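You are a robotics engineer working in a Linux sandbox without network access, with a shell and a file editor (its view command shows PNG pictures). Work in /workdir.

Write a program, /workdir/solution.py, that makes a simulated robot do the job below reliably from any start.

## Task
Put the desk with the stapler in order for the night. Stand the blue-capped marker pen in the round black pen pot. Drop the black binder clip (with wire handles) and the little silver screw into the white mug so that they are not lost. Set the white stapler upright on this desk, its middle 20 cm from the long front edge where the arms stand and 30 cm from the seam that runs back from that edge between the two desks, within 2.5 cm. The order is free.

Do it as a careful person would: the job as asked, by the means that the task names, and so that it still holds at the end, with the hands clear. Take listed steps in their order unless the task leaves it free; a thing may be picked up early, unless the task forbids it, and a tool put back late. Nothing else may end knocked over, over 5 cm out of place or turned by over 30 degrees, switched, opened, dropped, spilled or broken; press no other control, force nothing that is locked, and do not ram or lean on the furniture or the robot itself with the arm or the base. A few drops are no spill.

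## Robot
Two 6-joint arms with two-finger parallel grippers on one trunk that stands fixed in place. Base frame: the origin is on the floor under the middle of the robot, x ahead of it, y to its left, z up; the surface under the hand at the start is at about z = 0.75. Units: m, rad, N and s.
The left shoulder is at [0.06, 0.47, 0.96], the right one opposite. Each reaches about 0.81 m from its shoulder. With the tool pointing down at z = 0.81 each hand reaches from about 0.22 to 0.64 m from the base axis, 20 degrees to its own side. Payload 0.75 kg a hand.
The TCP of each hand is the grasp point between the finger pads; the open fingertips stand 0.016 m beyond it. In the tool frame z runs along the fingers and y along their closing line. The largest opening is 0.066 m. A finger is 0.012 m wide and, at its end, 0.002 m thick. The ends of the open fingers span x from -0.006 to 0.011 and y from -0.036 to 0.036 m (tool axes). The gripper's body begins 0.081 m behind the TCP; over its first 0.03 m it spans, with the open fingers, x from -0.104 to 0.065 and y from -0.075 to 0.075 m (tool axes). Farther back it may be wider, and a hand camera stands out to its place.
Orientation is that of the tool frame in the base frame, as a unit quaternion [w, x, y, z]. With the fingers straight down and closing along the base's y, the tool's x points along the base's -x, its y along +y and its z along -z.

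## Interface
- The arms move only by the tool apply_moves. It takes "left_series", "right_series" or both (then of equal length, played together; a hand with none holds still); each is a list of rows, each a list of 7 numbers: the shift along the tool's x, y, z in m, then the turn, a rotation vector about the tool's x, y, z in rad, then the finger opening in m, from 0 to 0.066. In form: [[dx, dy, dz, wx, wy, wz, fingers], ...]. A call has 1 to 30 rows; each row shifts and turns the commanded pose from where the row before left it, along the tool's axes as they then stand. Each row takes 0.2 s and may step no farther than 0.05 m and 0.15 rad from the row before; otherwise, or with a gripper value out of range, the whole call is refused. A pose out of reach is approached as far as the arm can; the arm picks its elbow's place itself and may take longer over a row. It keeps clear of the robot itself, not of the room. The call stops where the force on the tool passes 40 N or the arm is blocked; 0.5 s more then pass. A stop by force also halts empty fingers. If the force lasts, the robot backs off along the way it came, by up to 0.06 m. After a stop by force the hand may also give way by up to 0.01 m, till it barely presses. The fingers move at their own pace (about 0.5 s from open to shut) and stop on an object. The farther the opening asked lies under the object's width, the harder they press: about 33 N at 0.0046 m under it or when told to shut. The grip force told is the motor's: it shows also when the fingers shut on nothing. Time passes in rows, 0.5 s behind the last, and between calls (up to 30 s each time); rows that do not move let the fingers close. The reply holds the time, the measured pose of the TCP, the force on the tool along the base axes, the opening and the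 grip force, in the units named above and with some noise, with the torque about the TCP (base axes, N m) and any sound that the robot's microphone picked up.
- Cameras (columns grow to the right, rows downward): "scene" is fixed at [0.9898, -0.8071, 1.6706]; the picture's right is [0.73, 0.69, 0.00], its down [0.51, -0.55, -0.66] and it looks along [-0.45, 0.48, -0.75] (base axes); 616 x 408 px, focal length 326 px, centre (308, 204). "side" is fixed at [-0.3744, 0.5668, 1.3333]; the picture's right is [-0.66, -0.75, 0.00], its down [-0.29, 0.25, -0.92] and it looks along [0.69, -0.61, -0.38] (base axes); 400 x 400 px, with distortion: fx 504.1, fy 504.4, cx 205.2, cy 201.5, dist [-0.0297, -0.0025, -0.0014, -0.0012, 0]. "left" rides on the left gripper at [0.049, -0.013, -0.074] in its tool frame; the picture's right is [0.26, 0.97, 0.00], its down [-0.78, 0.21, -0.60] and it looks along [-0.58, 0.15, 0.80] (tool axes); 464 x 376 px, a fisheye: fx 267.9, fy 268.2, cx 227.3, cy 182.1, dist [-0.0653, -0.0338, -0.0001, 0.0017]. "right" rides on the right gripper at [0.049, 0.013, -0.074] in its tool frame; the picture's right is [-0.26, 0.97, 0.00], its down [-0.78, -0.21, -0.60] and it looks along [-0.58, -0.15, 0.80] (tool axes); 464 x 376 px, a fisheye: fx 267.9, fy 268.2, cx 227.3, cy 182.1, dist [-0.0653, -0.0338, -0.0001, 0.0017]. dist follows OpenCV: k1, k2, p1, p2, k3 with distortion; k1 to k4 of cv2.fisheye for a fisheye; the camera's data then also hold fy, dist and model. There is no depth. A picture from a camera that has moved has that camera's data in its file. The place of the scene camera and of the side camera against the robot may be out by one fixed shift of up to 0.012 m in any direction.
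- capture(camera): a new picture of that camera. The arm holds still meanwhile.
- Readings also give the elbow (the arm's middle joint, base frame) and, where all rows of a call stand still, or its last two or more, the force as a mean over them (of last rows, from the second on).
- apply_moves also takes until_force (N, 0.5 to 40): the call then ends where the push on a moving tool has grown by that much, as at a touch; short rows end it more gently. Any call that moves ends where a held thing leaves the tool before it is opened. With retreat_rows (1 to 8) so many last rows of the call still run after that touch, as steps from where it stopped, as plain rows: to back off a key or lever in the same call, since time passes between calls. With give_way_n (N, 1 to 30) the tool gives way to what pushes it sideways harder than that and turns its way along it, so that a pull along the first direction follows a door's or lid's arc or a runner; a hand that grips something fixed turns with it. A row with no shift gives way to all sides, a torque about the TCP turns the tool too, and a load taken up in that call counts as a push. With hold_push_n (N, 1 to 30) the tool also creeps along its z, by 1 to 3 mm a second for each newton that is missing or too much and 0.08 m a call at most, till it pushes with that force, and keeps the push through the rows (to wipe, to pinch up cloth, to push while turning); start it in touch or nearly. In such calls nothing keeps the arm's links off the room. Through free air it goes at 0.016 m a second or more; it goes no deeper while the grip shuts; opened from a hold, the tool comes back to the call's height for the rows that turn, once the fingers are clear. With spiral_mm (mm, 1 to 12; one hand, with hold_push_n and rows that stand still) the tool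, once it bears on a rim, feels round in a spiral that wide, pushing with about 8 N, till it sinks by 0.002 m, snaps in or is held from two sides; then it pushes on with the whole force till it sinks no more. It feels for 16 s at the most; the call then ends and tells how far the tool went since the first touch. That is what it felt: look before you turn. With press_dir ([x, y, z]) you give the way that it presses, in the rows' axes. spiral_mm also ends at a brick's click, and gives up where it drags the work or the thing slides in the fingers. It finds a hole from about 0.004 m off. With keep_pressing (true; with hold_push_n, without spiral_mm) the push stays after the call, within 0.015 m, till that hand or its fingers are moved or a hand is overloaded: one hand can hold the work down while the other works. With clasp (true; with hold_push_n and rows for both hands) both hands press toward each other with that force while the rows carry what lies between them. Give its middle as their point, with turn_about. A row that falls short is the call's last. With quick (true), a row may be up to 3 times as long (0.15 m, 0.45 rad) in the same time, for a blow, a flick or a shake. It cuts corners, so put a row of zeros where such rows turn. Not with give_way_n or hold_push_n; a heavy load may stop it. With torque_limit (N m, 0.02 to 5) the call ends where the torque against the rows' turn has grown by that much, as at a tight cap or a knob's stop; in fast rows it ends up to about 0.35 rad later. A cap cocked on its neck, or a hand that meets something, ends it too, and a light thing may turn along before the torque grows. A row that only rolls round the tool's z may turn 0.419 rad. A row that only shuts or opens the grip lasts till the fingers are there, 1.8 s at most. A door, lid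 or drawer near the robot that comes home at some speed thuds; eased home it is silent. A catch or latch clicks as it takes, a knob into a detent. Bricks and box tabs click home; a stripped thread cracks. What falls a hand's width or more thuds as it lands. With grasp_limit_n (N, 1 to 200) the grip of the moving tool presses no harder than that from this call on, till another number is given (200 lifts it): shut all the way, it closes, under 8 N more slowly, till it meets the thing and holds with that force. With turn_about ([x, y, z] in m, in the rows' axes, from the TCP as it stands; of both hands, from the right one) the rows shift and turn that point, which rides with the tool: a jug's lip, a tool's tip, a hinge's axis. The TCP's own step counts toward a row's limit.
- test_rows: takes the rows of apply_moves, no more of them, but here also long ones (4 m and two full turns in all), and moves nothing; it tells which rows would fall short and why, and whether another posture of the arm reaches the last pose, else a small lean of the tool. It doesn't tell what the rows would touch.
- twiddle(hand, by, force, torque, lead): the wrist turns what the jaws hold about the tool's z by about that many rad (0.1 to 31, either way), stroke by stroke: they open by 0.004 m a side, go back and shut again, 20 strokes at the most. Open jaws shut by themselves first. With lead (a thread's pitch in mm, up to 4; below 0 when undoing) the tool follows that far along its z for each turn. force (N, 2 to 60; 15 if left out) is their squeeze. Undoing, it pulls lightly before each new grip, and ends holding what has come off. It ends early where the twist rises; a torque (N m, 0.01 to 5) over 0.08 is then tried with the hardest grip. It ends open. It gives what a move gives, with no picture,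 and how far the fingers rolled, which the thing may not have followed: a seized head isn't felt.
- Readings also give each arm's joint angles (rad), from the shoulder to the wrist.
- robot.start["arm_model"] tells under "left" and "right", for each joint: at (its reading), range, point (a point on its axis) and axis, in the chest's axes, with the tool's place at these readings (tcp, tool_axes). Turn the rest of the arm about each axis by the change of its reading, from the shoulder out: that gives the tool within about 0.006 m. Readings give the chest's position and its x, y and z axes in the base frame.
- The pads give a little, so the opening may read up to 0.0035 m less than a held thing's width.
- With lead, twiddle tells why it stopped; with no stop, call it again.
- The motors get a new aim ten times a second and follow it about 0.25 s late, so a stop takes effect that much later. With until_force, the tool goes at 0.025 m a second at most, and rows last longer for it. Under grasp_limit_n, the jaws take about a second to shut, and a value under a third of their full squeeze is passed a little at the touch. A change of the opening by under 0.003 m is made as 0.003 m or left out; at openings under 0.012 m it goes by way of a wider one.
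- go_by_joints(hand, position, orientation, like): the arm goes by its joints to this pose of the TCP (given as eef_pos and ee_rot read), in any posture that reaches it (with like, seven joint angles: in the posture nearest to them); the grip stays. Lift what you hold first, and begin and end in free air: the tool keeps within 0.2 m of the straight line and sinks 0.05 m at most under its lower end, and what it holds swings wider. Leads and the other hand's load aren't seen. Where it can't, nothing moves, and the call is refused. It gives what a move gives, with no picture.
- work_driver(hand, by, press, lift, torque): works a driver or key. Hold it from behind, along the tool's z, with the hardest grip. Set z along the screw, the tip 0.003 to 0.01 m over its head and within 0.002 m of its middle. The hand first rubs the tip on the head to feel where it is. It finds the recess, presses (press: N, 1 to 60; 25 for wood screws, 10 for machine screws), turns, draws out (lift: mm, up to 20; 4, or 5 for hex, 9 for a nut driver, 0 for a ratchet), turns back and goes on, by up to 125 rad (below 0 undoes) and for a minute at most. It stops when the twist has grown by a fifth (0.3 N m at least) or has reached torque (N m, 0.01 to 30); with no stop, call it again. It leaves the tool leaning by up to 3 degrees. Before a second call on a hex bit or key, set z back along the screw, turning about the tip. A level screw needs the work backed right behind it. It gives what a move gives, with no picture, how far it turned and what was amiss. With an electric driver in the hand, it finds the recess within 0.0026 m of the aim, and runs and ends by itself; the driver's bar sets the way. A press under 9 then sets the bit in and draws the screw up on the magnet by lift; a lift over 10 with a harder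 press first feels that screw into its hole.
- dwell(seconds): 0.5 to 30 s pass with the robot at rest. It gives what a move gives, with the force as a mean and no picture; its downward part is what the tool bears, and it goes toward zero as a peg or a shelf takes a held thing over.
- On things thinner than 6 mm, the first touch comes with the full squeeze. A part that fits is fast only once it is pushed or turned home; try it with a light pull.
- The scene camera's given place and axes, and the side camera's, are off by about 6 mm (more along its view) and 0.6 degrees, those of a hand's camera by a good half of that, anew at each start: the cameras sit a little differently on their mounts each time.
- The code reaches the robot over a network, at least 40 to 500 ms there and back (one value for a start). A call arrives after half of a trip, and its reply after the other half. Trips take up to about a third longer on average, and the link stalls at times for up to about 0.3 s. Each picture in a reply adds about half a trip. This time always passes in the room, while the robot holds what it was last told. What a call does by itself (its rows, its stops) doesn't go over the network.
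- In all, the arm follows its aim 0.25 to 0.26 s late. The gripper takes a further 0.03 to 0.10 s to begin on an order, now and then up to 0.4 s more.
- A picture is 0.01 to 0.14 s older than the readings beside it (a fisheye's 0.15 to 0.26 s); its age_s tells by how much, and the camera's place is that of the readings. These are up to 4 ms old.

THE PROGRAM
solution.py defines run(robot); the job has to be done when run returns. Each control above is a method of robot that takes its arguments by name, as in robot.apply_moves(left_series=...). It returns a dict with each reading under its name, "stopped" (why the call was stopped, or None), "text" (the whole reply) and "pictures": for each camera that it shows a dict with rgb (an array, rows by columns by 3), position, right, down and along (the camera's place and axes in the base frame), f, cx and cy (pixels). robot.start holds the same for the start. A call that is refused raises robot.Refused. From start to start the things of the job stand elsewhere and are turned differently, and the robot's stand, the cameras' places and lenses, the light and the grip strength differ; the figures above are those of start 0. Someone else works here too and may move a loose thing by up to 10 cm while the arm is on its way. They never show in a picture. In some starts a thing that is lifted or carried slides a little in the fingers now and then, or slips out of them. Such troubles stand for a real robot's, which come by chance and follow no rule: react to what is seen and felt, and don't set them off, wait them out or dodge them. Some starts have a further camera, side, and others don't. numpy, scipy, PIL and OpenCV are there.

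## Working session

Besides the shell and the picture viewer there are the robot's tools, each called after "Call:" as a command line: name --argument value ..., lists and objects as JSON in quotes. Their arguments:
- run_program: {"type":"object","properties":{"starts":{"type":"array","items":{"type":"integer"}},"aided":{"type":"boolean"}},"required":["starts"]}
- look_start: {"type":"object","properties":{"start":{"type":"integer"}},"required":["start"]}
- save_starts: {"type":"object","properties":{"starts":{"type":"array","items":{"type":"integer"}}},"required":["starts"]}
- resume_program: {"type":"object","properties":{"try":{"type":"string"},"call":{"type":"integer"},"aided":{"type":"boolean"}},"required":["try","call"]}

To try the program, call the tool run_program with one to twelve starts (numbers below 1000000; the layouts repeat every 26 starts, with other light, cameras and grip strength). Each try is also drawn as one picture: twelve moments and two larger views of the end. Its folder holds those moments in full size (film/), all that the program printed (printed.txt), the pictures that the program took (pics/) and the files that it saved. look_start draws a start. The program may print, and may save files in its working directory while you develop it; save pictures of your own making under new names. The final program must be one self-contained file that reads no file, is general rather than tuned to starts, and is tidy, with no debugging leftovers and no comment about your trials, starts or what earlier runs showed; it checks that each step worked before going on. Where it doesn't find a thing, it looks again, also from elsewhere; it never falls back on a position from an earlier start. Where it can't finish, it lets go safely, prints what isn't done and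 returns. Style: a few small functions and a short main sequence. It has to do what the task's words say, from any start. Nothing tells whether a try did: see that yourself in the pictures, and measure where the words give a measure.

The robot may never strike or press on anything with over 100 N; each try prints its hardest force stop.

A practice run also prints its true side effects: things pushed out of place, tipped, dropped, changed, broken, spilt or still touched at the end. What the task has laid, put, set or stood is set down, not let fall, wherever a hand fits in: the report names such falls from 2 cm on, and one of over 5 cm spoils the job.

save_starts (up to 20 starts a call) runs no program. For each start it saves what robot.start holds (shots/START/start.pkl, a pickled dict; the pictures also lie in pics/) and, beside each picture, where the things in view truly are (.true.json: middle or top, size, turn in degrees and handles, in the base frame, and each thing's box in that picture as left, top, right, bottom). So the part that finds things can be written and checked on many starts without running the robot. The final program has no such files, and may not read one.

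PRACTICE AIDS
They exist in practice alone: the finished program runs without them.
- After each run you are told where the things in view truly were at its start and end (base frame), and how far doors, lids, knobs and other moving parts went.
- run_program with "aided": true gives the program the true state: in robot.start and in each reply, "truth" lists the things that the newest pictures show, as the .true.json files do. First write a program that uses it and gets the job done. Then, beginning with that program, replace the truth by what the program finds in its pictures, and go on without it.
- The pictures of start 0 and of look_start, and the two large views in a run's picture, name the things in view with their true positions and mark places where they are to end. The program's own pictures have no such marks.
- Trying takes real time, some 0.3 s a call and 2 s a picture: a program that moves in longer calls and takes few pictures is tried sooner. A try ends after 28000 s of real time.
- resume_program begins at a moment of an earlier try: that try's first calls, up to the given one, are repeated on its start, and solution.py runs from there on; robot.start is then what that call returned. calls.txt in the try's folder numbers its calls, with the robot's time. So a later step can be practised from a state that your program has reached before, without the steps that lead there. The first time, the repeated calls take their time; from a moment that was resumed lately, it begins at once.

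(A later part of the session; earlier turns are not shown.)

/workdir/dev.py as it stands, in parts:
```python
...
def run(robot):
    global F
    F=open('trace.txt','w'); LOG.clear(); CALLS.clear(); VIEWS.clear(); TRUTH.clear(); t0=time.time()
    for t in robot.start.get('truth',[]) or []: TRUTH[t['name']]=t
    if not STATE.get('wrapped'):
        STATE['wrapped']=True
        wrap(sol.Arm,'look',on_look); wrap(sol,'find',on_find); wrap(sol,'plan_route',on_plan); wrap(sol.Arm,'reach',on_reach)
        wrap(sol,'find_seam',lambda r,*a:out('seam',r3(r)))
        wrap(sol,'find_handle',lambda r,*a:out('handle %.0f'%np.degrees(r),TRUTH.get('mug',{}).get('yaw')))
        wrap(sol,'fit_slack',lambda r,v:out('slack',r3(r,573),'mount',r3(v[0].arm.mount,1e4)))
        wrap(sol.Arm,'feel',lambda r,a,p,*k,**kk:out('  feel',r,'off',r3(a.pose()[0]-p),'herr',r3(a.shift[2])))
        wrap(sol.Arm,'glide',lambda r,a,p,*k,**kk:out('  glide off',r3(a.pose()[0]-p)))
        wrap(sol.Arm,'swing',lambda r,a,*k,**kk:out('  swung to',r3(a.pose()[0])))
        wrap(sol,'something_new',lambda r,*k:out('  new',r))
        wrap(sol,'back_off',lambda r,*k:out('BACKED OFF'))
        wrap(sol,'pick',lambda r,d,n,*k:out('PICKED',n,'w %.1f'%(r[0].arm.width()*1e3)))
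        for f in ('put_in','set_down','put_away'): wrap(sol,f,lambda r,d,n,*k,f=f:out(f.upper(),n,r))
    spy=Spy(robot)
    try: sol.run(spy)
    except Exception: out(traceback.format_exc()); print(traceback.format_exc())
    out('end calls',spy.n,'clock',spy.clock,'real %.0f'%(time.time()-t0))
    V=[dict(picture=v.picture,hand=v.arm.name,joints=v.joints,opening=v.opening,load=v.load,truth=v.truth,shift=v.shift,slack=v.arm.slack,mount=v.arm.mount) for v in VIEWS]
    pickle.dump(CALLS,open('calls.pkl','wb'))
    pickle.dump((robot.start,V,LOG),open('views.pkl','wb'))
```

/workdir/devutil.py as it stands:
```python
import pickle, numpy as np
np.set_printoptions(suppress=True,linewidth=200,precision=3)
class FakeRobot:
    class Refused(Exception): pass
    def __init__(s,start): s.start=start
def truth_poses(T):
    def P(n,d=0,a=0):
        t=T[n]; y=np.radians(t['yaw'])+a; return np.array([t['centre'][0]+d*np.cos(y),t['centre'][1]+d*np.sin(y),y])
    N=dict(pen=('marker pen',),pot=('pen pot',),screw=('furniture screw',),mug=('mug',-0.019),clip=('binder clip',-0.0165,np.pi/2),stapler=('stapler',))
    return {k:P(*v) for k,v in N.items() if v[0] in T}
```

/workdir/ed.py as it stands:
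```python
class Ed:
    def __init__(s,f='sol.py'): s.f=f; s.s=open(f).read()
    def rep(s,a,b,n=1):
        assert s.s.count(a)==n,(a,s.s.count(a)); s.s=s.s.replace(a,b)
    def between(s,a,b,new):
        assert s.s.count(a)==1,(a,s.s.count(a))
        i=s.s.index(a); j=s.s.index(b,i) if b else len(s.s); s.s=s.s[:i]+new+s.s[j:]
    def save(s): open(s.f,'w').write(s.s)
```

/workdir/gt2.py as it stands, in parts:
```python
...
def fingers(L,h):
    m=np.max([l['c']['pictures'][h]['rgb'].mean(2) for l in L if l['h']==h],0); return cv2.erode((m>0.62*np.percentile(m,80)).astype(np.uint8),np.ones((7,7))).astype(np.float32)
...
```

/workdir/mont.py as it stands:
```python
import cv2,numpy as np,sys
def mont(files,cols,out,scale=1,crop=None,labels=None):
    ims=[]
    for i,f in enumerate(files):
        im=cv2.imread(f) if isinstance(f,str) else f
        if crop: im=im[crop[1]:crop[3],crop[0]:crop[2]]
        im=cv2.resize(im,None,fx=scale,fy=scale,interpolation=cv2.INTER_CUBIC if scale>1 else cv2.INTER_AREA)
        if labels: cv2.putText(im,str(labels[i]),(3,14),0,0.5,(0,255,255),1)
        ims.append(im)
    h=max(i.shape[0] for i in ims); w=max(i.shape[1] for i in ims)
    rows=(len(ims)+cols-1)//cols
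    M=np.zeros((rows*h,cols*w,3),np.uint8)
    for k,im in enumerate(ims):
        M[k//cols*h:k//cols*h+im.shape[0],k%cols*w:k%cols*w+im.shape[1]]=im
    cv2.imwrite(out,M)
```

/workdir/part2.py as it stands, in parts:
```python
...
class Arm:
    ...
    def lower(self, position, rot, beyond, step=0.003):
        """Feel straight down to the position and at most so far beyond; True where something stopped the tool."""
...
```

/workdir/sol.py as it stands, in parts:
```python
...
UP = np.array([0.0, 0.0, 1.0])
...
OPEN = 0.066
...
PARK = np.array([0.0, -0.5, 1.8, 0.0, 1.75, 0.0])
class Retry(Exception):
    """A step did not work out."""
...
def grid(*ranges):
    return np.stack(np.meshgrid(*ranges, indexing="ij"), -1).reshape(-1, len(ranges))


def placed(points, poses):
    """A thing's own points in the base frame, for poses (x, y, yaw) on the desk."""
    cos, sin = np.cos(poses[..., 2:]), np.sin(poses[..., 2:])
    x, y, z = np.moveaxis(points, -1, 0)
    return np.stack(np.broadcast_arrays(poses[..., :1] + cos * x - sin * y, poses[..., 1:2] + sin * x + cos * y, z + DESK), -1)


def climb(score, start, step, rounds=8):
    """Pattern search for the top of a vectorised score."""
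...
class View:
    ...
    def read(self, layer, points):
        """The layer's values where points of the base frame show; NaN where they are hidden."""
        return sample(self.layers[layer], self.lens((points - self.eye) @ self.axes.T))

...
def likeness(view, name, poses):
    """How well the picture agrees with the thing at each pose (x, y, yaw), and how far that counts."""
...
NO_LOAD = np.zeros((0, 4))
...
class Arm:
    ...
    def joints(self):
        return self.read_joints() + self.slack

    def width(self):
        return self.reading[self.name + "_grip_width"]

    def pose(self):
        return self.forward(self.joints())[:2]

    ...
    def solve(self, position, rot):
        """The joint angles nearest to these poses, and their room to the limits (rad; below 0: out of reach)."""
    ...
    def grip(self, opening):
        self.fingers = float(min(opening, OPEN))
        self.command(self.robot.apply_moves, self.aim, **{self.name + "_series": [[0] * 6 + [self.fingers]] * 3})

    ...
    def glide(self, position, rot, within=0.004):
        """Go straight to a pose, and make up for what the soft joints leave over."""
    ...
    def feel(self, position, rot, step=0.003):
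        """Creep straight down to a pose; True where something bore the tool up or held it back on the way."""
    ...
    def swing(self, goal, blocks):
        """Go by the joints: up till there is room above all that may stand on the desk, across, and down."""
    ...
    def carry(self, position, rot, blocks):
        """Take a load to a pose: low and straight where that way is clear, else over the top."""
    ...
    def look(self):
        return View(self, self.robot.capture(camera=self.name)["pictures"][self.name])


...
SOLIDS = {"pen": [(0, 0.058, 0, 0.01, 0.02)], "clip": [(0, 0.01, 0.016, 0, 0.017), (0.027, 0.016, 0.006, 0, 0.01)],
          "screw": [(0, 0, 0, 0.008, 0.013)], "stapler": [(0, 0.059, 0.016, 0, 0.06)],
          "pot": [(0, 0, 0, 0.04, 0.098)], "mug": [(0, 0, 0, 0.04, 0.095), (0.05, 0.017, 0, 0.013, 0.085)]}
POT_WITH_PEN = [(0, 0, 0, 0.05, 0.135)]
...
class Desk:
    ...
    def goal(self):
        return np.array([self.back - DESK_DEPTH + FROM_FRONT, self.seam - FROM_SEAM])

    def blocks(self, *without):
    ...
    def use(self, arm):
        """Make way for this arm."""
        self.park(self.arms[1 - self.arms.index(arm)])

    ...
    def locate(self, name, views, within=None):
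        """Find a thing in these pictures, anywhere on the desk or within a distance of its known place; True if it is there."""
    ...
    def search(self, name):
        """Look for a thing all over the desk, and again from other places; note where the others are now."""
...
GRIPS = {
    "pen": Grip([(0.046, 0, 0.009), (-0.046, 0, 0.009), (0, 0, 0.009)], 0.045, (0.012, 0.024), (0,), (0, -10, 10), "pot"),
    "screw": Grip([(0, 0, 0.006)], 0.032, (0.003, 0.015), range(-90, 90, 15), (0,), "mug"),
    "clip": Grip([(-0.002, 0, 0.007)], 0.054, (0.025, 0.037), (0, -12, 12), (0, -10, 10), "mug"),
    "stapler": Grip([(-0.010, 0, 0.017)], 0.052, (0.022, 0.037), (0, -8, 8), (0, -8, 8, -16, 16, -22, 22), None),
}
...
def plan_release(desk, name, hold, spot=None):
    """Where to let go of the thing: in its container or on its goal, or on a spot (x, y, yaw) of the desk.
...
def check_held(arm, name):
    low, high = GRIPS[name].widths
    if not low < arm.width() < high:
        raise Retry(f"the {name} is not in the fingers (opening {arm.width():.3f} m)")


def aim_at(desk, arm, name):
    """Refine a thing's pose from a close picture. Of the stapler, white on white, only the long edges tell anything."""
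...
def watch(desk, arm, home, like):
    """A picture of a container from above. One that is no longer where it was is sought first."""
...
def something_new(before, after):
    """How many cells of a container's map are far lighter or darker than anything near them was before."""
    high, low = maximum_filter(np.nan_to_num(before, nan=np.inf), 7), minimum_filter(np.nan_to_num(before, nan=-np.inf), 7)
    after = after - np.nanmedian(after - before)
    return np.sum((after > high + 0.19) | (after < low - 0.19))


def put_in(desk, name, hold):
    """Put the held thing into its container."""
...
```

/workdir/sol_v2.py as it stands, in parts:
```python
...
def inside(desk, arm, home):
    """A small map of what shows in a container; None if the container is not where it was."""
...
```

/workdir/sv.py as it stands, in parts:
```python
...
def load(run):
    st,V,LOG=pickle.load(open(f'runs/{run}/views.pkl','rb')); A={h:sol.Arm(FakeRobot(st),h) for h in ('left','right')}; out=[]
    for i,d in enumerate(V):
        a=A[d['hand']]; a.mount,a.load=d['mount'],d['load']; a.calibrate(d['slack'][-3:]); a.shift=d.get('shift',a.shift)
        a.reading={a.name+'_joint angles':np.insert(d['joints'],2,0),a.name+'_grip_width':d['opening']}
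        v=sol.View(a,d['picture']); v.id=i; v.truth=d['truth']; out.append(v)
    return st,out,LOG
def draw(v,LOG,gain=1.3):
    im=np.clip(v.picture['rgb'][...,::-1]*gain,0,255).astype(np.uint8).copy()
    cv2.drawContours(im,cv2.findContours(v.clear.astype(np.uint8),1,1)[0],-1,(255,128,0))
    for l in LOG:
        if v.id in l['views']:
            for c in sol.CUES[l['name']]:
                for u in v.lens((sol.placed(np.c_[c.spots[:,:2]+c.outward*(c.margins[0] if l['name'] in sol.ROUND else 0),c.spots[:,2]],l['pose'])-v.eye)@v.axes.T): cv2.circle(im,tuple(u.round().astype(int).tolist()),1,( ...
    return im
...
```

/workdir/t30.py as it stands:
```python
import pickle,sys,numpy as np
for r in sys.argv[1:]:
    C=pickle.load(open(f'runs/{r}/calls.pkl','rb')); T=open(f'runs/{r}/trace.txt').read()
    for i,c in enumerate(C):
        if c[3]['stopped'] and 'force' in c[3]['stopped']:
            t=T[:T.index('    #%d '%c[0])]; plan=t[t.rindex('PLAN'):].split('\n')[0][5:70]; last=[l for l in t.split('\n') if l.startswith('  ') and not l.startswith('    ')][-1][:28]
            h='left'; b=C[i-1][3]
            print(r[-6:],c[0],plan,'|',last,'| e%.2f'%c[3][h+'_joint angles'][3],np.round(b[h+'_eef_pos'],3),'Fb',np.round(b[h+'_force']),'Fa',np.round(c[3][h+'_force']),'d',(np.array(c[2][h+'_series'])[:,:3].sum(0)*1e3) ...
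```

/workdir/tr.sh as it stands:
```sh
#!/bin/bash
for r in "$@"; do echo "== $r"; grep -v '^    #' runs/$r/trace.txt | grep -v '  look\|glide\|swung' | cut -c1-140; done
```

View /workdir/v/a.png

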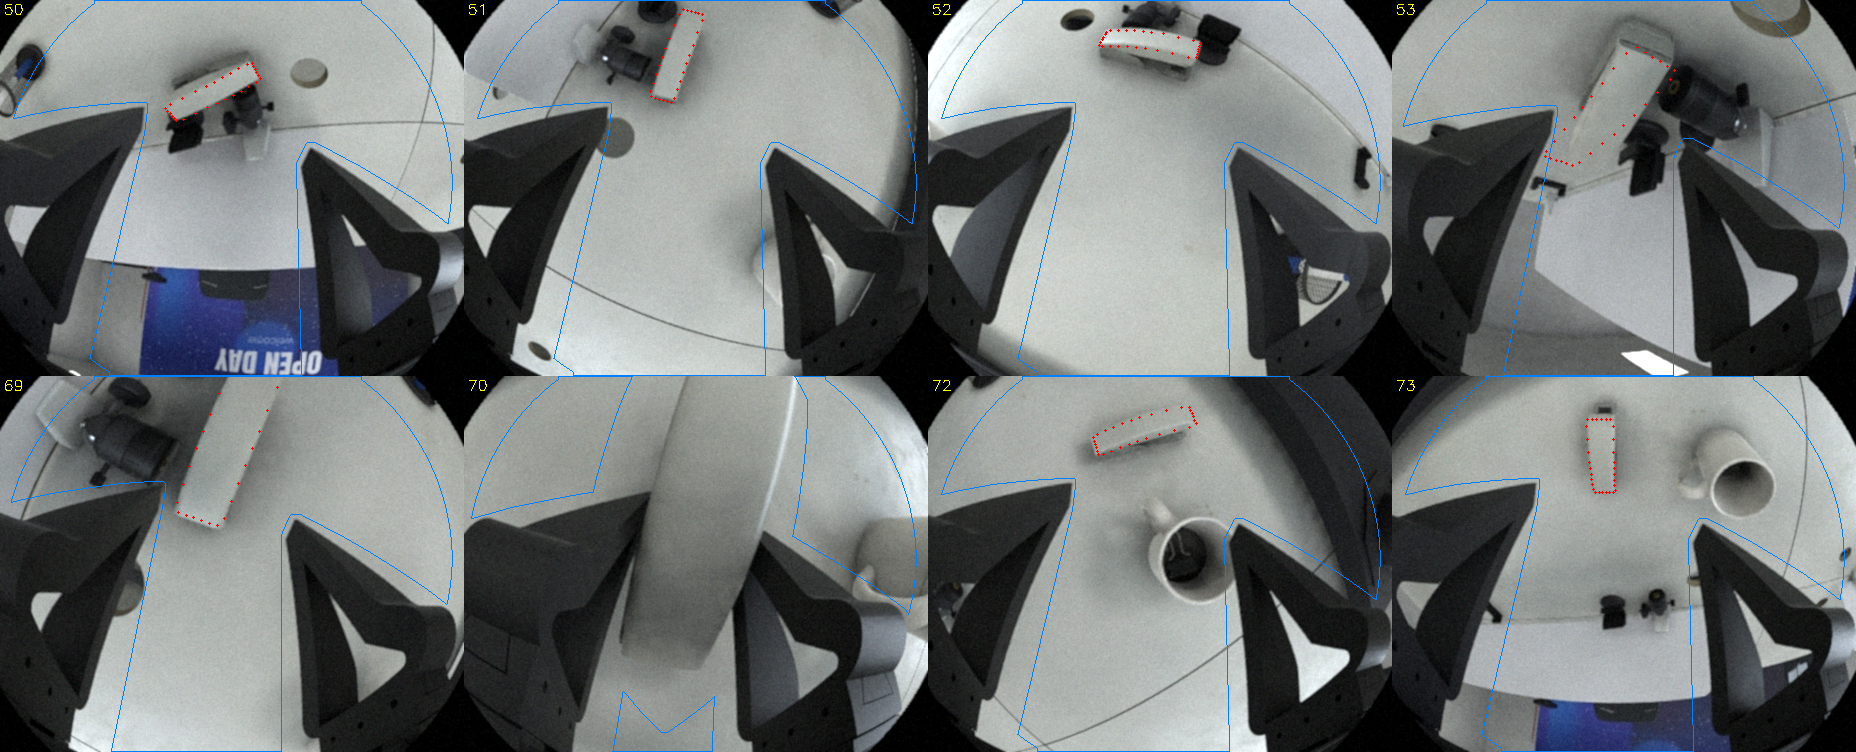

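```bash
cd /workdir && cat > t34.py <<'E'
import sys,numpy as np,sol,sv
from sol import *
from devutil import *
for run in sys.argv[1:]:
    st,V,LOG=sv.load(run); used={i for l in LOG for i in l['views']}; known=None
    for l in LOG:
        if l['name']=='stapler':
            if len(l['views'])>1: known=l['pose']
            else:
                side=np.array([-np.sin(known[2]),np.cos(known[2]),0]); o=np.arange(-0.016,0.0161,0.002)
                s=likeness(V[l['views'][0]],'stapler',known+np.outer(o,side))[0]
                far=likeness(V[l['views'][0]],'stapler',known+np.outer(o-0.05,side))[0].max()
                print(run,l['views'],'true lateral %.0f'%((l['truth']-known)@side*1e3),'best %.0f'%(o[s.argmax()]*1e3),(s*100).round().astype(int),'far %.2f'%far)
    for v in V:
        if len(v.load) and v.id not in used and run[:3]=='014':
            P=truth_poses({t['name']:t for t in v.truth}); 
            name=min([n for n in('mug','pot') if n in P],key=lambda n:np.linalg.norm(P[n][:2]-v.eye[:2]),default=None)
            if name is None or np.linalg.norm(P[name][:2]-v.eye[:2])>0.15 or v.load[:,3].max()>0.02: continue
            K=[l for l in LOG if l['name']==name and l['views'][0]<v.id][-1]['pose']
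            pts=np.insert(grid(*[np.linspace(-0.03,0.03,31)]*2),2,0.01,1); pts=pts[np.hypot(*pts.T[:2])<0.031]
            g=v.read('grey',placed(pts,K))-np.nanpercentile(v.layers['grey'],70); g=g[np.isfinite(g)]
            print('   ',v.id,name,len(g),np.percentile(g,[10,25,50,75]).round(2) if len(g) else '')
E
python t34.py 013_start{2,5,6} 014_start{3,6,7,8}
```

```text
013_start2 [43] true lateral 1 best 0 [-52 -52 -53 -54 -56  -4  10  94  98  87   8  -3 -48 -43 -45 -39 -30] far 0.03
013_start5 [29] true lateral 6 best 2 [-50 -43 -44 -43 -42 -46 -18  12  78  95  92   8   2 -54 -56 -49 -49] far -0.02
013_start6 [77] true lateral -2 best 0 [-27 -27 -31 -30 -32   1   6  36  38  38  -1 -14 -30 -27 -27 -31 -35] far 0.02
014_start3 [38] true lateral 1 best 2 [-38 -39 -44 -41 -41 -31  -3  15  39  42  10   3 -19 -29 -27 -32 -28] far -0.10
    18 pot 3 [-1.31 -1.3  -1.28 -1.28]
    19 pot 127 [-1.45 -1.41 -1.39 -1.37]
    25 mug 749 [-1.67 -1.53 -1.41 -1.34]
    26 mug 705 [-1.8  -1.61 -1.47 -1.38]
    32 mug 688 [-1.62 -1.48 -1.39 -1.33]
    33 mug 535 [-1.65 -1.56 -1.5  -0.29]
014_start6 [38] true lateral -0 best 2 [-52 -47 -44 -44 -43 -39   1  31  79  94  57  12 -25 -46 -40 -41 -31] far -0.01
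    18 pot 0 
    19 pot 43 [-1.41 -1.36 -1.32 -1.29]
    25 mug 674 [-1.64 -1.52 -1.37 -1.26]
    26 mug 498 [-1.98 -1.8  -1.61 -1.51]
    32 mug 629 [-1.5  -1.41 -1.34 -1.27]
    33 mug 479 [-1.62 -1.52 -1.42 -0.43]
014_start7 [38] true lateral 2 best 2 [-50 -47 -47 -45 -48 -41   6  33  86  92  35   8 -41 -49 -45 -43 -39] far 0.01
    18 pot 127 [-1.6  -1.54 -1.5  -1.45]
    19 pot 191 [-1.71 -1.5  -1.42 -1.38]
    25 mug 749 [-1.52 -1.35 -1.21 -1.1 ]
    26 mug 726 [-1.57 -1.45 -1.32 -1.26]
    32 mug 625 [-1.53 -1.42 -1.3  -1.22]
    33 mug 470 [-1.74 -1.57 -1.44 -0.14]
014_start8 [53] true lateral 0 best -2 [-22 -33 -24 -23   3  21  34  38  33  12  -9 -12 -43 -48 -58 -58 -60] far -0.02
014_start8 [69] true lateral 3 best 2 [-41 -43 -43 -47 -49 -42   1  24  85  88  53  15  -7 -37 -29 -28 -25] far -0.03
    33 pot 6 [-1.49 -1.48 -1.46 -1.42]
    34 pot 123 [-1.44 -1.4  -1.37 -1.35]
    40 mug 749 [-1.6  -1.45 -1.33 -1.26]
    41 mug 707 [-1.82 -1.64 -1.5  -1.37]
    47 mug 417 [-1.42 -1.3  -1.24 -1.18]
    48 mug 365 [-1.58 -1.46 -1.4  -1.31]
```

```bash
cd /workdir && cat > e2.py <<'E'
from ed import Ed
e=Ed()
e.between('def aim_at(desk, arm, name):','def approach','''def aim_at(desk, arm, name):
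    """Refine a thing's pose from a close picture. Of the stapler, white on white, only the long edges tell anything."""
    view, known = arm.look(), desk.at[name]
    if name == "stapler":
        poses = known + np.outer(np.arange(-0.015, 0.015, 0.001), [-np.sin(known[2]), np.cos(known[2]), 0])
        scores = gaussian_filter1d(likeness(view, name, poses)[0], 1)
        desk.at[name], there = poses[scores.argmax()], scores.max() > 0.12
    else:
        there = desk.locate(name, [view], 0.027)
    if not there:
        desk.misses.append((name, known))
        raise Retry(f"the {name} is not where it was")


''')
e.rep('''    stops = np.stack([positions, positions + 0.025 * UP''','''    costs += 1.5 * max(-hold.rot[2, 0], 0) * (name != "pen")
    stops = np.stack([positions, positions + 0.025 * UP''')
e.between('def let_go(arm, name, stops, rot, beyond):','def watch','''def lower(arm, name, release, beyond):
    """Lower the held thing to a release's first stop, or beyond it till it stands; False if it met something on the way."""
    arm.glide(release.stops[1], release.rot)
    check_held(arm, name)
    arm.feel(release.stops[0] - beyond * UP, release.rot, 0.004)
    return arm.pose()[0][2] < release.stops[0][2] + 0.018


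def let_go(arm, name, release):
    arm.load = NO_LOAD
    arm.grip(arm.width() + (0.012 if name in ("screw", "clip") else 0.02))
    arm.glide(release.stops[2], release.rot, 0.01)
    arm.grip(OPEN)


def set_down(desk, name, hold, spot):
    """Set the held thing on a spot of the desk, or on its goal."""
    release = plan_release(desk, name, hold, spot)
    if not release:
        raise Retry(f"no room to set the {name} down")
    desk.use(hold.arm)
    hold.arm.carry(release.stops[1], release.rot, desk.blocks())
    if not lower(hold.arm, name, release, 0.02):
        hold.arm.glide(release.stops[2], release.rot)
        raise Retry(f"the {name} met something on its way down")
    let_go(hold.arm, name, release)
    along = release.rot @ hold.rot[0]
    desk.at[name] = np.r_[release.planned[:2], np.arctan2(along[1], along[0])]


''')
e.between('def look_into(desk, home):','def something_new','''def inside(view, pose, height, radius):
    """A small map of what shows on a disc in a container, against the shade of the desk."""
    points = np.insert(grid(*[np.linspace(-radius, radius, 81)] * 2), 2, height, 1)
    shades = view.read("grey", placed(points, pose * [1, 1, 0])) - np.nanpercentile(view.layers["grey"], 70)
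    return np.where(np.hypot(*points.T[:2]) < radius, shades, np.nan).reshape(81, 81)


def look_into(desk, home):
    if home not in desk.at:
        desk.search(home)
    view = watch(desk, desk.arms[int(desk.at[home][1] < 0.05)], home, PARK)
    return inside(view, desk.at[home], *{"mug": (0.01, 0.04), "pot": (0.09, 0.036)}[home])


def floor_shows(desk, arm, home):
    """Whether the container's dark floor is still seen beyond the fingers."""
    shades = inside(arm.look(), desk.at[home], 0.01, 0.03)
    return np.sum(shades < -0.9) >= 0.25 * np.isfinite(shades).sum()


''')
e.between('def put_in(desk, name, hold):','def back_off','''def put_in(desk, name, hold):
    """Put the held thing into its container."""
    arm, home = hold.arm, GRIPS[name].home
    release = plan_release(desk, name, hold)
    for checked in (False, True):
        watch(desk, arm, home, arm.solve(release.stops[1], release.rot)[0] if release else arm.joints())
        check_held(arm, name)
        release = plan_release(desk, name, hold)
        if not release:
            break
        arm.swing(arm.solve(release.stops[1], release.rot)[0], desk.blocks())
        if lower(arm, name, release, 0.02 if home == "pot" else 0) and (checked or floor_shows(desk, arm, home)):
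            return let_go(arm, name, release)
        arm.glide(release.stops[2], release.rot)
    raise Retry(f"the {name} would not go into the {home}")


''')
e.rep('''                if before is not None and something_new(before, contents) > 10:
                    return True
''','''                if before is not None and something_new(before, contents) > 10:
                    return True
''')
e.rep('''POT_WITH_PEN = [(0, 0, 0, 0.05, 0.135)]
''','')
e.rep('''"pot": [(0, 0, 0, 0.04, 0.098)]''','''"pot": [(0, 0, 0, 0.04, 0.098)]''')
e.save()
E
grep -n 'POT_WITH_PEN\|solids' sol.py
```

```text
472:POT_WITH_PEN = [(0, 0, 0, 0.05, 0.135)]
483:        self.back, self.seam, self.at, self.solids = None, None, {}, dict(SOLIDS)
495:                  for name, pose in self.at.items() if name not in without for x, length, width, rounding, height in self.solids[name]]
854:        desk.solids[home] = POT_WITH_PEN
```

```bash
cd /workdir && python - <<'E'
s=open('e2.py').read()
i=s.index("e.rep('''POT_WITH_PEN")
s=s[:i]+'''e.rep("self.back, self.seam, self.at, self.solids = None, None, {}, dict(SOLIDS)\\n        self.misses, self.tried = [], []","self.back, self.seam, self.at, self.misses, self.tried = None, None, {}, [], []")
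e.rep("""        things = [(*placed""","""        solids = SOLIDS if "pen" in (*self.at, *without) else {**SOLIDS, "pot": POT_WITH_PEN}
        things = [(*placed""")
e.rep("in self.solids[name]]","in solids[name]]")
e.rep("""release.rot)[0], desk.blocks())
        if lower""","""release.rot)[0], desk.blocks(name))
        if lower""")
e.save()
'''
open('e2.py','w').write(s)
E
python e2.py && python -c "import sol" && sed -i "s/wrap(sol,'something_new'/wrap(sol,'floor_shows',lambda r,*k:out('  floor',r)); wrap(sol,'something_new'/" dev.py && cat t8.py && python t8.py 2>&1 | tail -60 | cut -c1-150
```

```text
from devutil import *
import camlib,time,sys
from sol import *
def desk_of(s):
    st=camlib.start(s); T=camlib.truth(s); d=Desk(FakeRobot(st)); d.at=truth_poses(T); t=T.get('front right desk')
    d.back,d.seam=(t['top'][0]+0.324,t['top'][1]+0.6) if t else (0.764,0.45)
    return d
if __name__=='__main__':
  for s in range(13):
    d=desk_of(s); out=[]
    for n in GRIPS:
        t0=time.time()
        try: h,g,spot=plan_route(d,n)
        except Retry: out.append(f'{n} NONE'); d.at.pop(n); continue
        r=plan_release(d,n,h,spot)
        out.append('%s %s c%.1f+%.1f tilt %d/%d roll %d %s(%.1fs)'%(n,h.arm.name[0],g.cost,r.cost,np.degrees(np.arcsin(h.rot[2,0])),np.degrees(np.arccos(-r.rot[2,2])),np.degrees(np.arcsin(g.rot[2,1])),'' if spot is None else spot,time.time()-t0)); d.at.pop(n)
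        if n=='pen': d.solids['pot']=POT_WITH_PEN
    print(s,round(d.back,2),round(d.seam,2),' | '.join(out))
Traceback (most recent call last):
  File "/workdir/t8.py", line 17, in <module>
    if n=='pen': d.solids['pot']=POT_WITH_PEN
                 ^^^^^^^^
AttributeError: 'Desk' object has no attribute 'solids'
```

```bash
cd /workdir && sed -i "/d.solids/d" t8.py && python t8.py 2>&1 | tail -60 | sed 's/([0-9.]*s)//g; s/roll -\?0 //g' | cut -c1-190
```

```text
0 0.71 0.4 pen r c0.3+1.8 tilt -24/65  | screw l c0.1+0.0 tilt 0/0  | clip l c1.8+0.2 tilt 32/1  | stapler l c2.5+0.2 tilt 32/31 
1 0.76 0.45 pen l c1.2+2.3 tilt -32/57  | screw l c0.1+0.1 tilt 0/0  | clip l c0.1+0.1 tilt 0/0  | stapler l c2.6+0.1 tilt -32/31 
2 0.81 0.45 pen r c0.6+2.8 tilt -8/81  | screw l c0.1+0.1 tilt 0/0  | clip l c1.1+0.2 tilt 32/1  | stapler l c2.1+0.1 tilt 32/31 roll -8 
3 0.76 0.5 pen l c0.4+1.9 tilt -24/65  | screw l c0.1+0.1 tilt 0/0  | clip l c0.6+0.1 tilt -8/8  | stapler l c1.4+0.1 tilt 24/23 
4 0.76 0.5 pen l c0.4+2.2 tilt -24/65  | screw l c0.3+0.1 tilt 16/0  | clip l c1.3+0.1 tilt 8/8 roll -9  | stapler l c1.8+0.1 tilt 24/23 
5 0.76 0.45 pen r c0.8+1.4 tilt -40/49  | screw l c0.1+0.1 tilt 0/0  | clip l c0.1+0.1 tilt 8/8  | stapler l c2.0+0.1 tilt 32/31 
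6 0.71 0.45 pen r c0.5+1.6 tilt -32/57  | screw l c2.6+0.3 tilt 40/9  | clip l c0.1+0.1 tilt 0/0  | stapler l c1.2+0.1 tilt 24/23 
7 0.76 0.5 pen l c0.3+2.2 tilt -24/65  | screw l c1.2+0.1 tilt -8/8  | clip l c0.1+0.1 tilt 0/0  | stapler l c1.2+0.1 tilt 24/23 
8 0.76 0.45 pen r c0.2+2.2 tilt -16/73  | screw l c0.1+0.1 tilt 0/0  | clip l c0.5+0.2 tilt 24/8  | stapler l c2.9+0.1 tilt 32/31 
9 0.81 0.45 pen r c0.6+1.6 tilt -32/57  | screw l c0.1+0.1 tilt 0/0  | clip l c1.8+0.2 tilt 32/1  | stapler l c3.6+0.1 tilt 32/31 roll -22 
10 0.71 0.45 pen r c1.4+1.6 tilt -32/58  | screw l c0.1+0.1 tilt 0/0  | clip l c1.1+0.2 tilt 24/8  | stapler l c1.3+0.1 tilt 32/31 
11 0.76 0.45 pen r c0.4+2.0 tilt -24/65  | screw l c0.5+0.2 tilt 24/8  | clip l c0.3+0.1 tilt -8/8  | stapler l c1.9+0.0 tilt 24/23 
12 0.76 0.45 pen l c2.2+2.4 tilt -24/65 roll -10  | screw l c0.1+0.1 tilt 0/0  | clip l c0.1+0.1 tilt 0/0  | stapler l c2.6+0.1 tilt 32/31 roll -8 
```

Call:
run_program --starts '[10,11,12,0]' --aided true

```text
start 10: the program ran to its end; ended at 793 s after 488 calls; force stops 0; side effects: none; picture: runs/015_start10/film.png
truly, at the start (base frame, m): marker pen middle [0.244, 0.085, 0.759], turned 108.0 degrees; pen pot middle [0.355, -0.097, 0.799], turned -71.0 degrees; furniture screw middle [0.355, 0.335, 0.756], turned -67.0 degrees; mug middle [0.451, 0.238, 0.797], turned 171.0 degrees; binder clip middle [0.554, 0.082, 0.758], turned 103.0 degrees; stapler middle [0.57, 0.238, 0.763], turned -81.0 degrees; front right desk top [0.39, -0.15, 0.75], turned -90.0 degrees; stapler arm middle [0.57, 0.237, 0.792], turned to 0.0 degrees (shut 0.0, open 7.0); staple magazine middle [0.569, 0.24, 0.771], turned to -0.0 degrees (shut 0.0, open 6.0);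 phone stand cradle middle [0.658, 0.062, 0.787], turned to 0.0 degrees (shut 0.0, open 50.0)
truly, at the end (base frame, m): marker pen middle [0.365, -0.097, 0.822], turned -43.0 degrees; pen pot middle [0.355, -0.097, 0.799], turned -71.0 degrees; mug middle [0.451, 0.238, 0.797], turned 171.0 degrees; binder clip middle [0.47, 0.218, 0.782], turned 77.0 degrees; stapler middle [0.288, 0.153, 0.763], turned -179.0 degrees; front right desk top [0.39, -0.15, 0.75], turned -90.0 degrees
truly, parts that move: stapler arm turns from 0 (shut) to 7 (open) degrees: 0 at the start, 0 to 0 on the way, 0 at the end; staple magazine turns from 0 (shut) to 6 (open) degrees: -0 at the start, -0 to -0 on the way, -0 at the end; phone stand cradle turns from 0 (shut) to 50 (open) degrees: 0 at the start, 0 to 0 on the way, 0 at the end; ball head thumb screw turns from 0 (shut) to 180 (open) degrees: 0 at the start, 0 to 0 on the way, 0 at the end; ball head camera plate turns from 0 (shut) to 120 (open) degrees: -0 at the start, -0 to -0 on the way, -0 at the end; clamp jaw slides from 0 (shut) to 32 (open) mm: -0 at the start, -0 to -0 on the way, -0 at the end
the pen is not where it was
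the pen is not where it was
the pen is not where it was

start 11: the program ran to its end; ended at 697 s after 362 calls; force stops 0; side effects: none; picture: runs/015_start11/film.png
truly, at the start (base frame, m): marker pen middle [0.261, -0.133, 0.759], turned -44.0 degrees; pen pot middle [0.644, -0.059, 0.799], turned 114.0 degrees; furniture screw middle [0.241, 0.392, 0.756], turned -69.0 degrees; mug middle [0.509, 0.261, 0.797], turned 63.0 degrees; binder clip middle [0.462, 0.062, 0.758], turned -119.0 degrees; stapler middle [0.624, 0.157, 0.763], turned -81.0 degrees; front right desk top [0.44, -0.15, 0.75], turned -90.0 degrees; stapler arm middle [0.624, 0.156, 0.792], turned to 0.0 degrees (shut 0.0, open 7.0); ball head thumb screw middle [0.696, 0.189, 0.768], turned to 0.0 degrees (shut 0.0, open 180.0); camera ball head middle [0.694, 0.161, 0.767], turned -90.0 degrees
truly, at the end (base frame, m): marker pen middle [0.261, -0.133, 0.759], turned -44.0 degrees; pen pot middle [0.644, -0.059, 0.799], turned 114.0 degrees; furniture screw middle [0.496, 0.262, 0.761], turned 178.0 degrees; mug middle [0.509, 0.261, 0.797], turned 63.0 degrees; binder clip middle [0.492, 0.238, 0.782], turned -125.0 degrees; stapler middle [0.343, 0.153, 0.763], turned 179.0 degrees; front right desk top [0.44, -0.15, 0.75], turned -90.0 degrees
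truly, parts that move: stapler arm turns from 0 (shut) to 7 (open) degrees: 0 at the start, 0 to 0 on the way, 0 at the end; ball head thumb screw turns from 0 (shut) to 180 (open) degrees: 0 at the start, 0 to 0 on the way, 0 at the end; staple magazine turns from 0 (shut) to 6 (open) degrees: -0 at the start, -0 to -0 on the way, -0 at the end; phone stand cradle turns from 0 (shut) to 50 (open) degrees: 0 at the start, 0 to 0 on the way, 0 at the end; ball head camera plate turns from 0 (shut) to 120 (open) degrees: -0 at the start, -0 to -0 on the way, -0 at the end; clamp jaw slides from 0 (shut) to 32 (open) mm: -0 at the start, -0 to -0 on the way, -0 at the end
the pot was not found
the clip is not where it was
Not done: the pen was not seen in its place.

start 12: the program ran to its end; ended at 482 s after 400 calls; force stops 1, the hardest at 40 N; side effects: none; picture: runs/015_start12/film.png
truly, at the start (base frame, m): marker pen middle [0.227, 0.06, 0.759], turned -107.0 degrees; pen pot middle [0.482, -0.15, 0.799], turned -21.0 degrees; furniture screw middle [0.425, 0.183, 0.756], turned -53.0 degrees; mug middle [0.523, 0.403, 0.797], turned 120.0 degrees; binder clip middle [0.453, 0.098, 0.758], turned -71.0 degrees; stapler middle [0.624, 0.073, 0.763], turned -81.0 degrees; front right desk top [0.44, -0.15, 0.75], turned -90.0 degrees; stapler arm middle [0.624, 0.072, 0.792], turned to 0.0 degrees (shut 0.0, open 7.0)
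truly, at the end (base frame, m): marker pen middle [0.488, -0.15, 0.822], turned -86.0 degrees; pen pot middle [0.482, -0.15, 0.799], turned -21.0 degrees; furniture screw middle [0.511, 0.388, 0.761], turned -142.0 degrees; mug middle [0.523, 0.403, 0.797], turned 120.0 degrees; binder clip middle [0.523, 0.398, 0.782], turned -58.0 degrees; stapler middle [0.338, 0.149, 0.763], turned -164.0 degrees; front right desk top [0.44, -0.15, 0.75], turned -90.0 degrees
truly, parts that move: stapler arm turns from 0 (shut) to 7 (open) degrees: 0 at the start, 0 to 0 on the way, 0 at the end; staple magazine turns from 0 (shut) to 6 (open) degrees: -0 at the start, -0 to -0 on the way, -0 at the end; ball head thumb screw turns from 0 (shut) to 180 (open) degrees: 0 at the start, 0 to 0 on the way, 0 at the end; phone stand cradle turns from 0 (shut) to 50 (open) degrees: 0 at the start, 0 to 0 on the way, 0 at the end; ball head camera plate turns from 0 (shut) to 120 (open) degrees: -0 at the start, -0 to -0 on the way, -0 at the end; clamp jaw slides from 0 (shut) to 32 (open) mm: -0 at the start, -0 to -0 on the way, -0 at the end
the left arm was stopped: stopped in row 1 (left hand): the force on the tool passed its limit at 40 N (the readings are from after the stop); the commanded pose is now the measured one

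start 0: the program ran to its end; ended at 431 s after 329 calls; force stops 0; side effects: none; picture: runs/015_start0/film.png
truly, at the start (base frame, m): marker pen middle [0.349, -0.049, 0.759], turned -33.0 degrees; pen pot middle [0.38, -0.264, 0.799], turned -50.0 degrees; furniture screw middle [0.312, 0.106, 0.756], turned -69.0 degrees; mug middle [0.344, 0.243, 0.797], turned 99.0 degrees; binder clip middle [0.451, -0.094, 0.758], turned 171.0 degrees; stapler middle [0.586, 0.076, 0.763], turned -80.0 degrees; front right desk top [0.39, -0.2, 0.75], turned -90.0 degrees; stapler arm middle [0.586, 0.074, 0.792], turned to 0.0 degrees (shut 0.0, open 7.0); staple magazine middle [0.586, 0.077, 0.771], turned to -0.0 degrees (shut 0.0, open 6.0); ball head thumb screw middle [0.646, 0.14, 0.768], turned to 0.0 degrees (shut 0.0, open 180.0); camera ball head middle [0.643, 0.111, 0.767], turned -90.0 degrees; ball head camera plate middle [0.667, 0.092, 0.767], turned to -0.0 degrees (shut 0.0, open 120.0); phone stand cradle middle [0.658, 0.012, 0.787], turned to 0.0 degrees (shut 0.0, open 50.0); phone stand middle [0.654, 0.009, 0.76], turned -81.0 degrees
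truly, at the end (base frame, m): marker pen middle [0.388, -0.266, 0.822], turned -38.0 degrees; pen pot middle [0.38, -0.264, 0.799], turned -50.0 degrees; furniture screw middle [0.412, 0.268, 0.761], turned -71.0 degrees; mug middle [0.431, 0.288, 0.797], turned 98.0 degrees; binder clip middle [0.435, 0.272, 0.765], turned -171.0 degrees; stapler middle [0.29, 0.1, 0.763], turned -166.0 degrees; front right desk top [0.39, -0.2, 0.75], turned -90.0 degrees
truly, parts that move: stapler arm turns from 0 (shut) to 7 (open) degrees: 0 at the start, 0 to 0 on the way, 0 at the end; staple magazine turns from 0 (shut) to 6 (open) degrees: -0 at the start, -0 to -0 on the way, -0 at the end; ball head thumb screw turns from 0 (shut) to 180 (open) degrees: 0 at the start, 0 to 0 on the way, 0 at the end; ball head camera plate turns from 0 (shut) to 120 (open) degrees: -0 at the start, -0 to -0 on the way, 0 at the end; phone stand cradle turns from 0 (shut) to 50 (open) degrees: 0 at the start, 0 to 0 on the way, 0 at the end; clamp jaw slides from 0 (shut) to 32 (open) mm: -0 at the start, -0 to -0 on the way, -0 at the end
```

```bash
cd /workdir && ./tr.sh 015_start10 | grep -v 'find [^p].* 12 \|find pot .* 12\|handle' | head -48; ./tr.sh 015_start11 | grep  'find pot\|find clip\|RETRY\|==\|PLAN\|new'; ./tr.sh 015_start12 | grep -A12 'PLAN pen' | head -30; ./tr.sh 015_start0 | grep 'mug\|new\|floor'; python t30.py 015_start12
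```

```text
== 015_start10
slack (-78,-1,-35) mount (466,-106,-709)
slack (5,-22,35) mount (502,109,-791)
seam (458)
seam (703)
  find pen 0 12 -> (241,90) 109 deg score 0.70 next 0.38 err (-3,5) 1
seam (450)
seam (705)
  find pot 14 1 -> (354,-100) 0 deg score 0.83  err (-1,-3) 0
PLAN pen right cost 1.47 point (-46,0,9) tilt -32 roll 0 (256,46,770) None
  find pen 15 1 -> (244,81) 107 deg score 0.51  err (-0,-4) -1
  feel False off (1,-1,-1) herr (-0)
  find pen 16 1 -> (244,77) 107 deg score 0.39  err (0,-8) -1
RETRY in pick the pen is not where it was
BACKED OFF
  find pot 17 1 -> (354,-100) 0 deg score 0.82  err (-1,-3) 0
  find pen 18 12 -> (243,87) 109 deg score 0.78 next 0.45 err (-1,2) 1
PLAN pen right cost 1.30 point (-46,0,9) tilt -32 roll 0 (258,43,770) None
  find pen 30 1 -> (243,82) 107 deg score 0.49  err (-1,-3) -1
  feel False off (-0,-1,-1) herr (-0)
  find pen 31 1 -> (244,78) 107 deg score 0.37  err (0,-7) -1
RETRY in pick the pen is not where it was
BACKED OFF
  find pot 32 1 -> (354,-100) 0 deg score 0.82  err (-1,-3) 0
  find pen 33 12 -> (243,86) 109 deg score 0.79 next 0.46 err (-1,1) 1
PLAN pen right cost 3.29 point (46,0,9) tilt -32 roll 10 (230,126,773) None
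  find pen 45 1 -> (218,163) 288 deg score 0.20  err (-26,78) -180
RETRY in pick the pen is not where it was
BACKED OFF
  find pot 46 1 -> (354,-99) 0 deg score 0.82  err (-1,-2) 0
  find pen 47 12 -> (243,86) 109 deg score 0.78 next 0.47 err (-1,1) 1
  find pen 59 12 -> (245,89) 109 deg score 0.83 next 0.50 err (1,4) 1
PLAN pen right cost 1.23 point (-46,0,9) tilt -16 roll 0 (260,48,769) None
  find pen 71 1 -> (242,82) 108 deg score 0.67  err (-2,-3) -0
  feel False off (-1,0,-1) herr (-0)
  find pen 72 1 -> (242,79) 108 deg score 0.49  err (-2,-6) -0
  feel True off (0,1,16) herr (-0)
PICKED pen w 15.8
  find pot 73 1 -> (356,-99) 0 deg score 0.78  err (1,-2) 0
  feel True off (1,2,20) herr (-0)
  floor True
PUT_IN pen None
  find pot 75 1 -> (354,-99) 0 deg score 0.71  err (-1,-2) 0
  new 568
PUT_AWAY pen True
  find mug 76 1 -> (467,240) 0 deg score 0.88  err (-3,5) 0
PLAN screw left cost 0.08 point (0,0,6) tilt 0 roll 0 (355,339,767) None
  find screw 77 1 -> (350,331) 0 deg score 0.68  err (-5,-4) 0
== 015_start11
  find pot 0 12 -> (658,-58) 0 deg score 0.28 next 0.12 err (14,1) 0
  find clip 0 12 -> (454,70) 331 deg score 0.88 next 0.39 err (6,-0) 0
  find pot 14 12 -> (645,-62) 0 deg score 0.28 next 0.15 err (1,-3) 0
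  find clip 14 12 -> (451,72) 332 deg score 0.83 next 0.39 err (3,2) 1
  find pot 26 12 -> (649,-58) 0 deg score 0.20 next 0.08 err (5,1) 0
  find clip 26 12 -> (452,72) 331 deg score 0.79 next 0.38 err (4,2) 0
  find pot 38 12 -> (645,-55) 0 deg score 0.30 next 0.08 err (1,4) 0
  find clip 38 12 -> (454,72) 330 deg score 0.76 next 0.40 err (6,2) -1
PLAN screw left cost 0.53 point (0,0,6) tilt 24 roll 0 (252,396,766) None
  new 222
PLAN clip left cost 0.31 point (-2,0,7) tilt -8 roll 0 (455,71,768) None
  find clip 57 1 -> (448,70) 332 deg score 0.85  err (1,-0) 1
  find clip 58 1 -> (479,97) 323 deg score 0.07  err (19,-53) -3
RETRY in pick the clip is not where it was
  find clip 60 12 -> (464,152) 326 deg score 0.88 next 0.39 err (3,2) -0
PLAN clip left cost 1.29 point (-2,0,7) tilt 0 roll 10 (465,149,771) None
  find clip 72 1 -> (462,150) 326 deg score 0.85  err (2,-0) -0
  find clip 73 1 -> (463,149) 326 deg score 0.85  err (3,-2) -0
  new 1002
PLAN stapler left cost 2.27 point (-10,0,17) tilt 24 roll 0 (618,179,772) None
PLAN pen left cost 2.02 point (-46,0,9) tilt -24 roll -10 (246,104,773) None
  find pen 15 1 -> (226,56) 251 deg score 0.74  err (-1,-4) -2
  feel False off (1,1,1) herr (-0)
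  find pen 16 1 -> (227,55) 252 deg score 0.67  err (-0,-5) -1
  feel True off (0,0,15) herr (-0)
PICKED pen w 15.5
  find pot 17 1 -> (485,-151) 0 deg score 0.62  err (3,-1) 0
  feel True off (2,-1,18) herr (0)
  floor True
PUT_IN pen None
  find pot 19 1 -> (483,-145) 0 deg score 0.83  err (1,5) 0
  new 555
PUT_AWAY pen True
  find mug 0 12 -> (347,226) 0 deg score 0.89 next 0.36 err (0,2) 0
  floor True
  new 524
  find mug 20 1 -> (363,243) 0 deg score 0.07  err (-71,-26) 0
  find mug 21 3 -> (435,271) 0 deg score 0.87 next 0.26 err (1,2) 0
  find mug 24 1 -> (432,273) 0 deg score 0.89  err (-2,4) 0
  find mug 27 1 -> (431,272) 0 deg score 0.88  err (-2,3) 0
  floor True
  find mug 29 1 -> (432,272) 0 deg score 0.89  err (-2,3) 0
  new 139
  find mug 30 1 -> (432,273) 0 deg score 0.89  err (-2,3) 0
  find mug 33 1 -> (434,269) 0 deg score 0.84  err (-0,0) 0
  floor True
  find mug 35 1 -> (432,273) 0 deg score 0.89  err (-2,4) 0
  new 1232
tart12 294 stapler left cost 2.53 point (-10,0,17) tilt 32 roll -0 (617,95,7 |   glide off (-2,-1,-1) | e0.72 [0.618 0.098 0.802] Fb [ 35. -17.  -9.] Fa [-20.  10.  -1.] d [ 15. 249.  21.]
```

```bash
cd /workdir && cat > t35.py <<'E'
# views with the true poses drawn: t35.py run name ids...
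import sys,numpy as np,sol,sv
from devutil import *
from mont import mont
def tiles(run,name,ids):
    st,V,LOG=sv.load(run); T=[l for l in LOG if l['name']==name][0]['truth']; out=[]
    for i in ids:
        v=V[i]; p,s=sol.climb(lambda P:sol.likeness(v,name,P)[0],T,[0.003,0.003,0.05*(name not in sol.ROUND)])
        parts=[]
        C=sol.CUES[name]
        for c in C:
            sol.CUES[name]=[c]; parts.append(round(float(sol.likeness(v,name,p[None])[0][0]),2))
        sol.CUES[name]=C
        print(run,i,'score %.2f'%s,parts,'w %.2f'%sol.likeness(v,name,p[None])[1][0],((p-T)[:2]*1e3).round())
        out.append(sv.draw(v,[dict(views=[i],name=name,pose=p)]))
    return out
if __name__=='__main__':
    ims=[];lab=[]
    for a in sys.argv[1:]:
        run,name,ids=a.split(':'); ids=list(map(int,ids.split(','))); ims+=tiles(run,name,ids); lab+=ids
    mont(ims,4,'v/a.png',labels=lab)
E
python t35.py 015_start10:pen:15,16,45,72 015_start11:pot:1,3,6,7,8,9,10,11; grep -n -B12 -A22 '#294 ' runs/015_start12/trace.txt | grep -v miss | cut -c1-100
```

```text
015_start10 15 score 0.56 [0.33, 0.36, 0.98] w 1.00 [-0. -4.]
015_start10 16 score 0.43 [0.15, 0.21, 0.94] w 1.00 [ 0. -8.]
015_start10 45 score 0.78 [0.65, 0.69, 1.0] w 0.50 [-2. -3.]
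015_start10 72 score 0.54 [0.31, 0.36, 0.96] w 1.00 [-2. -6.]
015_start11 1 score 0.00 [0.0, 0.0] w 0.00 [-9. -9.]
015_start11 3 score 0.49 [0.5, 0.48] w 0.25 [ 9. -0.]
015_start11 6 score 0.09 [0.18, 0.0] w 0.15 [-1. -8.]
015_start11 7 score 0.00 [0.0, 0.0] w 0.00 [-9. -9.]
015_start11 8 score 0.00 [0.0, 0.0] w 0.00 [-9. -9.]
015_start11 9 score -0.14 [-0.21, -0.07] w 0.34 [1. 5.]
015_start11 10 score 0.00 [0.0, 0.0] w 0.00 [-9. -9.]
015_start11 11 score -0.06 [-0.09, -0.03] w 0.43 [-5.  9.]
581-  feel True off (1,-0,15) herr (-1)
582-    #290 t337 apply l n2 d(27,-4,-30) p (617,100,775) F (-2,2,-9) w 52.1  
584-    #291 t338 apply l n2 d(-21,-1,21) p (623,98,779) F (-31,14,5) w 52.1  
586-  glide off (3,-1,1)
587-    #292 t339 apply l n3 d(0,0,0) p (624,98,779) F (-5,2,5) w 31.3  
588-    #293 t341 apply l n4 d(37,2,-42) p (618,98,802) F (35,-17,-9) w 31.3  
590-  glide off (-2,-1,-1)
591-PICKED stapler w 31.3
592:    #294 t341 apply l n28 d(15,249,21) p (617,99,801) F (-20,10,-1) w 31.3 stopped in row 1 (lef
593-RETRY in reach the left arm was stopped: stopped in row 1 (left hand): the force on the tool pas
594-RETRY in set_down the left arm was stopped: stopped in row 1 (left hand): the force on the tool 
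595-RETRY in set_down no room to set the stapler down
596-    #295 t342 apply l n2 d(-1,-1,3) p (619,98,803) F (-7,4,2) w 31.3  left joints allow a turn a
598-    #296 t343 apply l n2 d(-5,-1,3) p (620,97,801) F (8,-4,3) w 31.3  left joints allow a turn a
600-    #297 t344 apply l n2 d(-4,0,4) p (620,97,800) F (6,-3,3) w 31.3  left joints allow a turn ab
602-    #298 t345 apply l n2 d(13,-4,-10) p (621,97,800) F (-24,10,0) w 31.3  left joints allow a tu
604-  feel True off (4,-1,43) herr (0)
605-    #299 t347 apply l n3 d(0,0,0) p (622,96,802) F (16,-9,-1) w 43.4  left joints allow a turn a
606-    #300 t349 apply l n8 d(75,-9,-90) p (624,95,896) F (-1,-0,-9) w 43.4  left joints allow a tu
608-    #301 t350 apply l n3 d(0,0,0) p (624,94,903) F (-8,3,-7) w 66.0  left joints allow a turn ab
609-    #302 t352 apply r n3 d(0,0,0) p (279,-460,1133) F (1,-1,2) w 66.0  right joints allow a turn
610-BACKED OFF
611-    #303 t353 go_by l n1 d(0,0,0) p (472,202,993) F (20,-10,2) w 66.0  
612-    #304 t355 go_by l n1 d(0,0,0) p (279,358,1035) F (13,-5,2) w 66.0  
613-  swung to (281,360,1039)
614-  look 36 left
```

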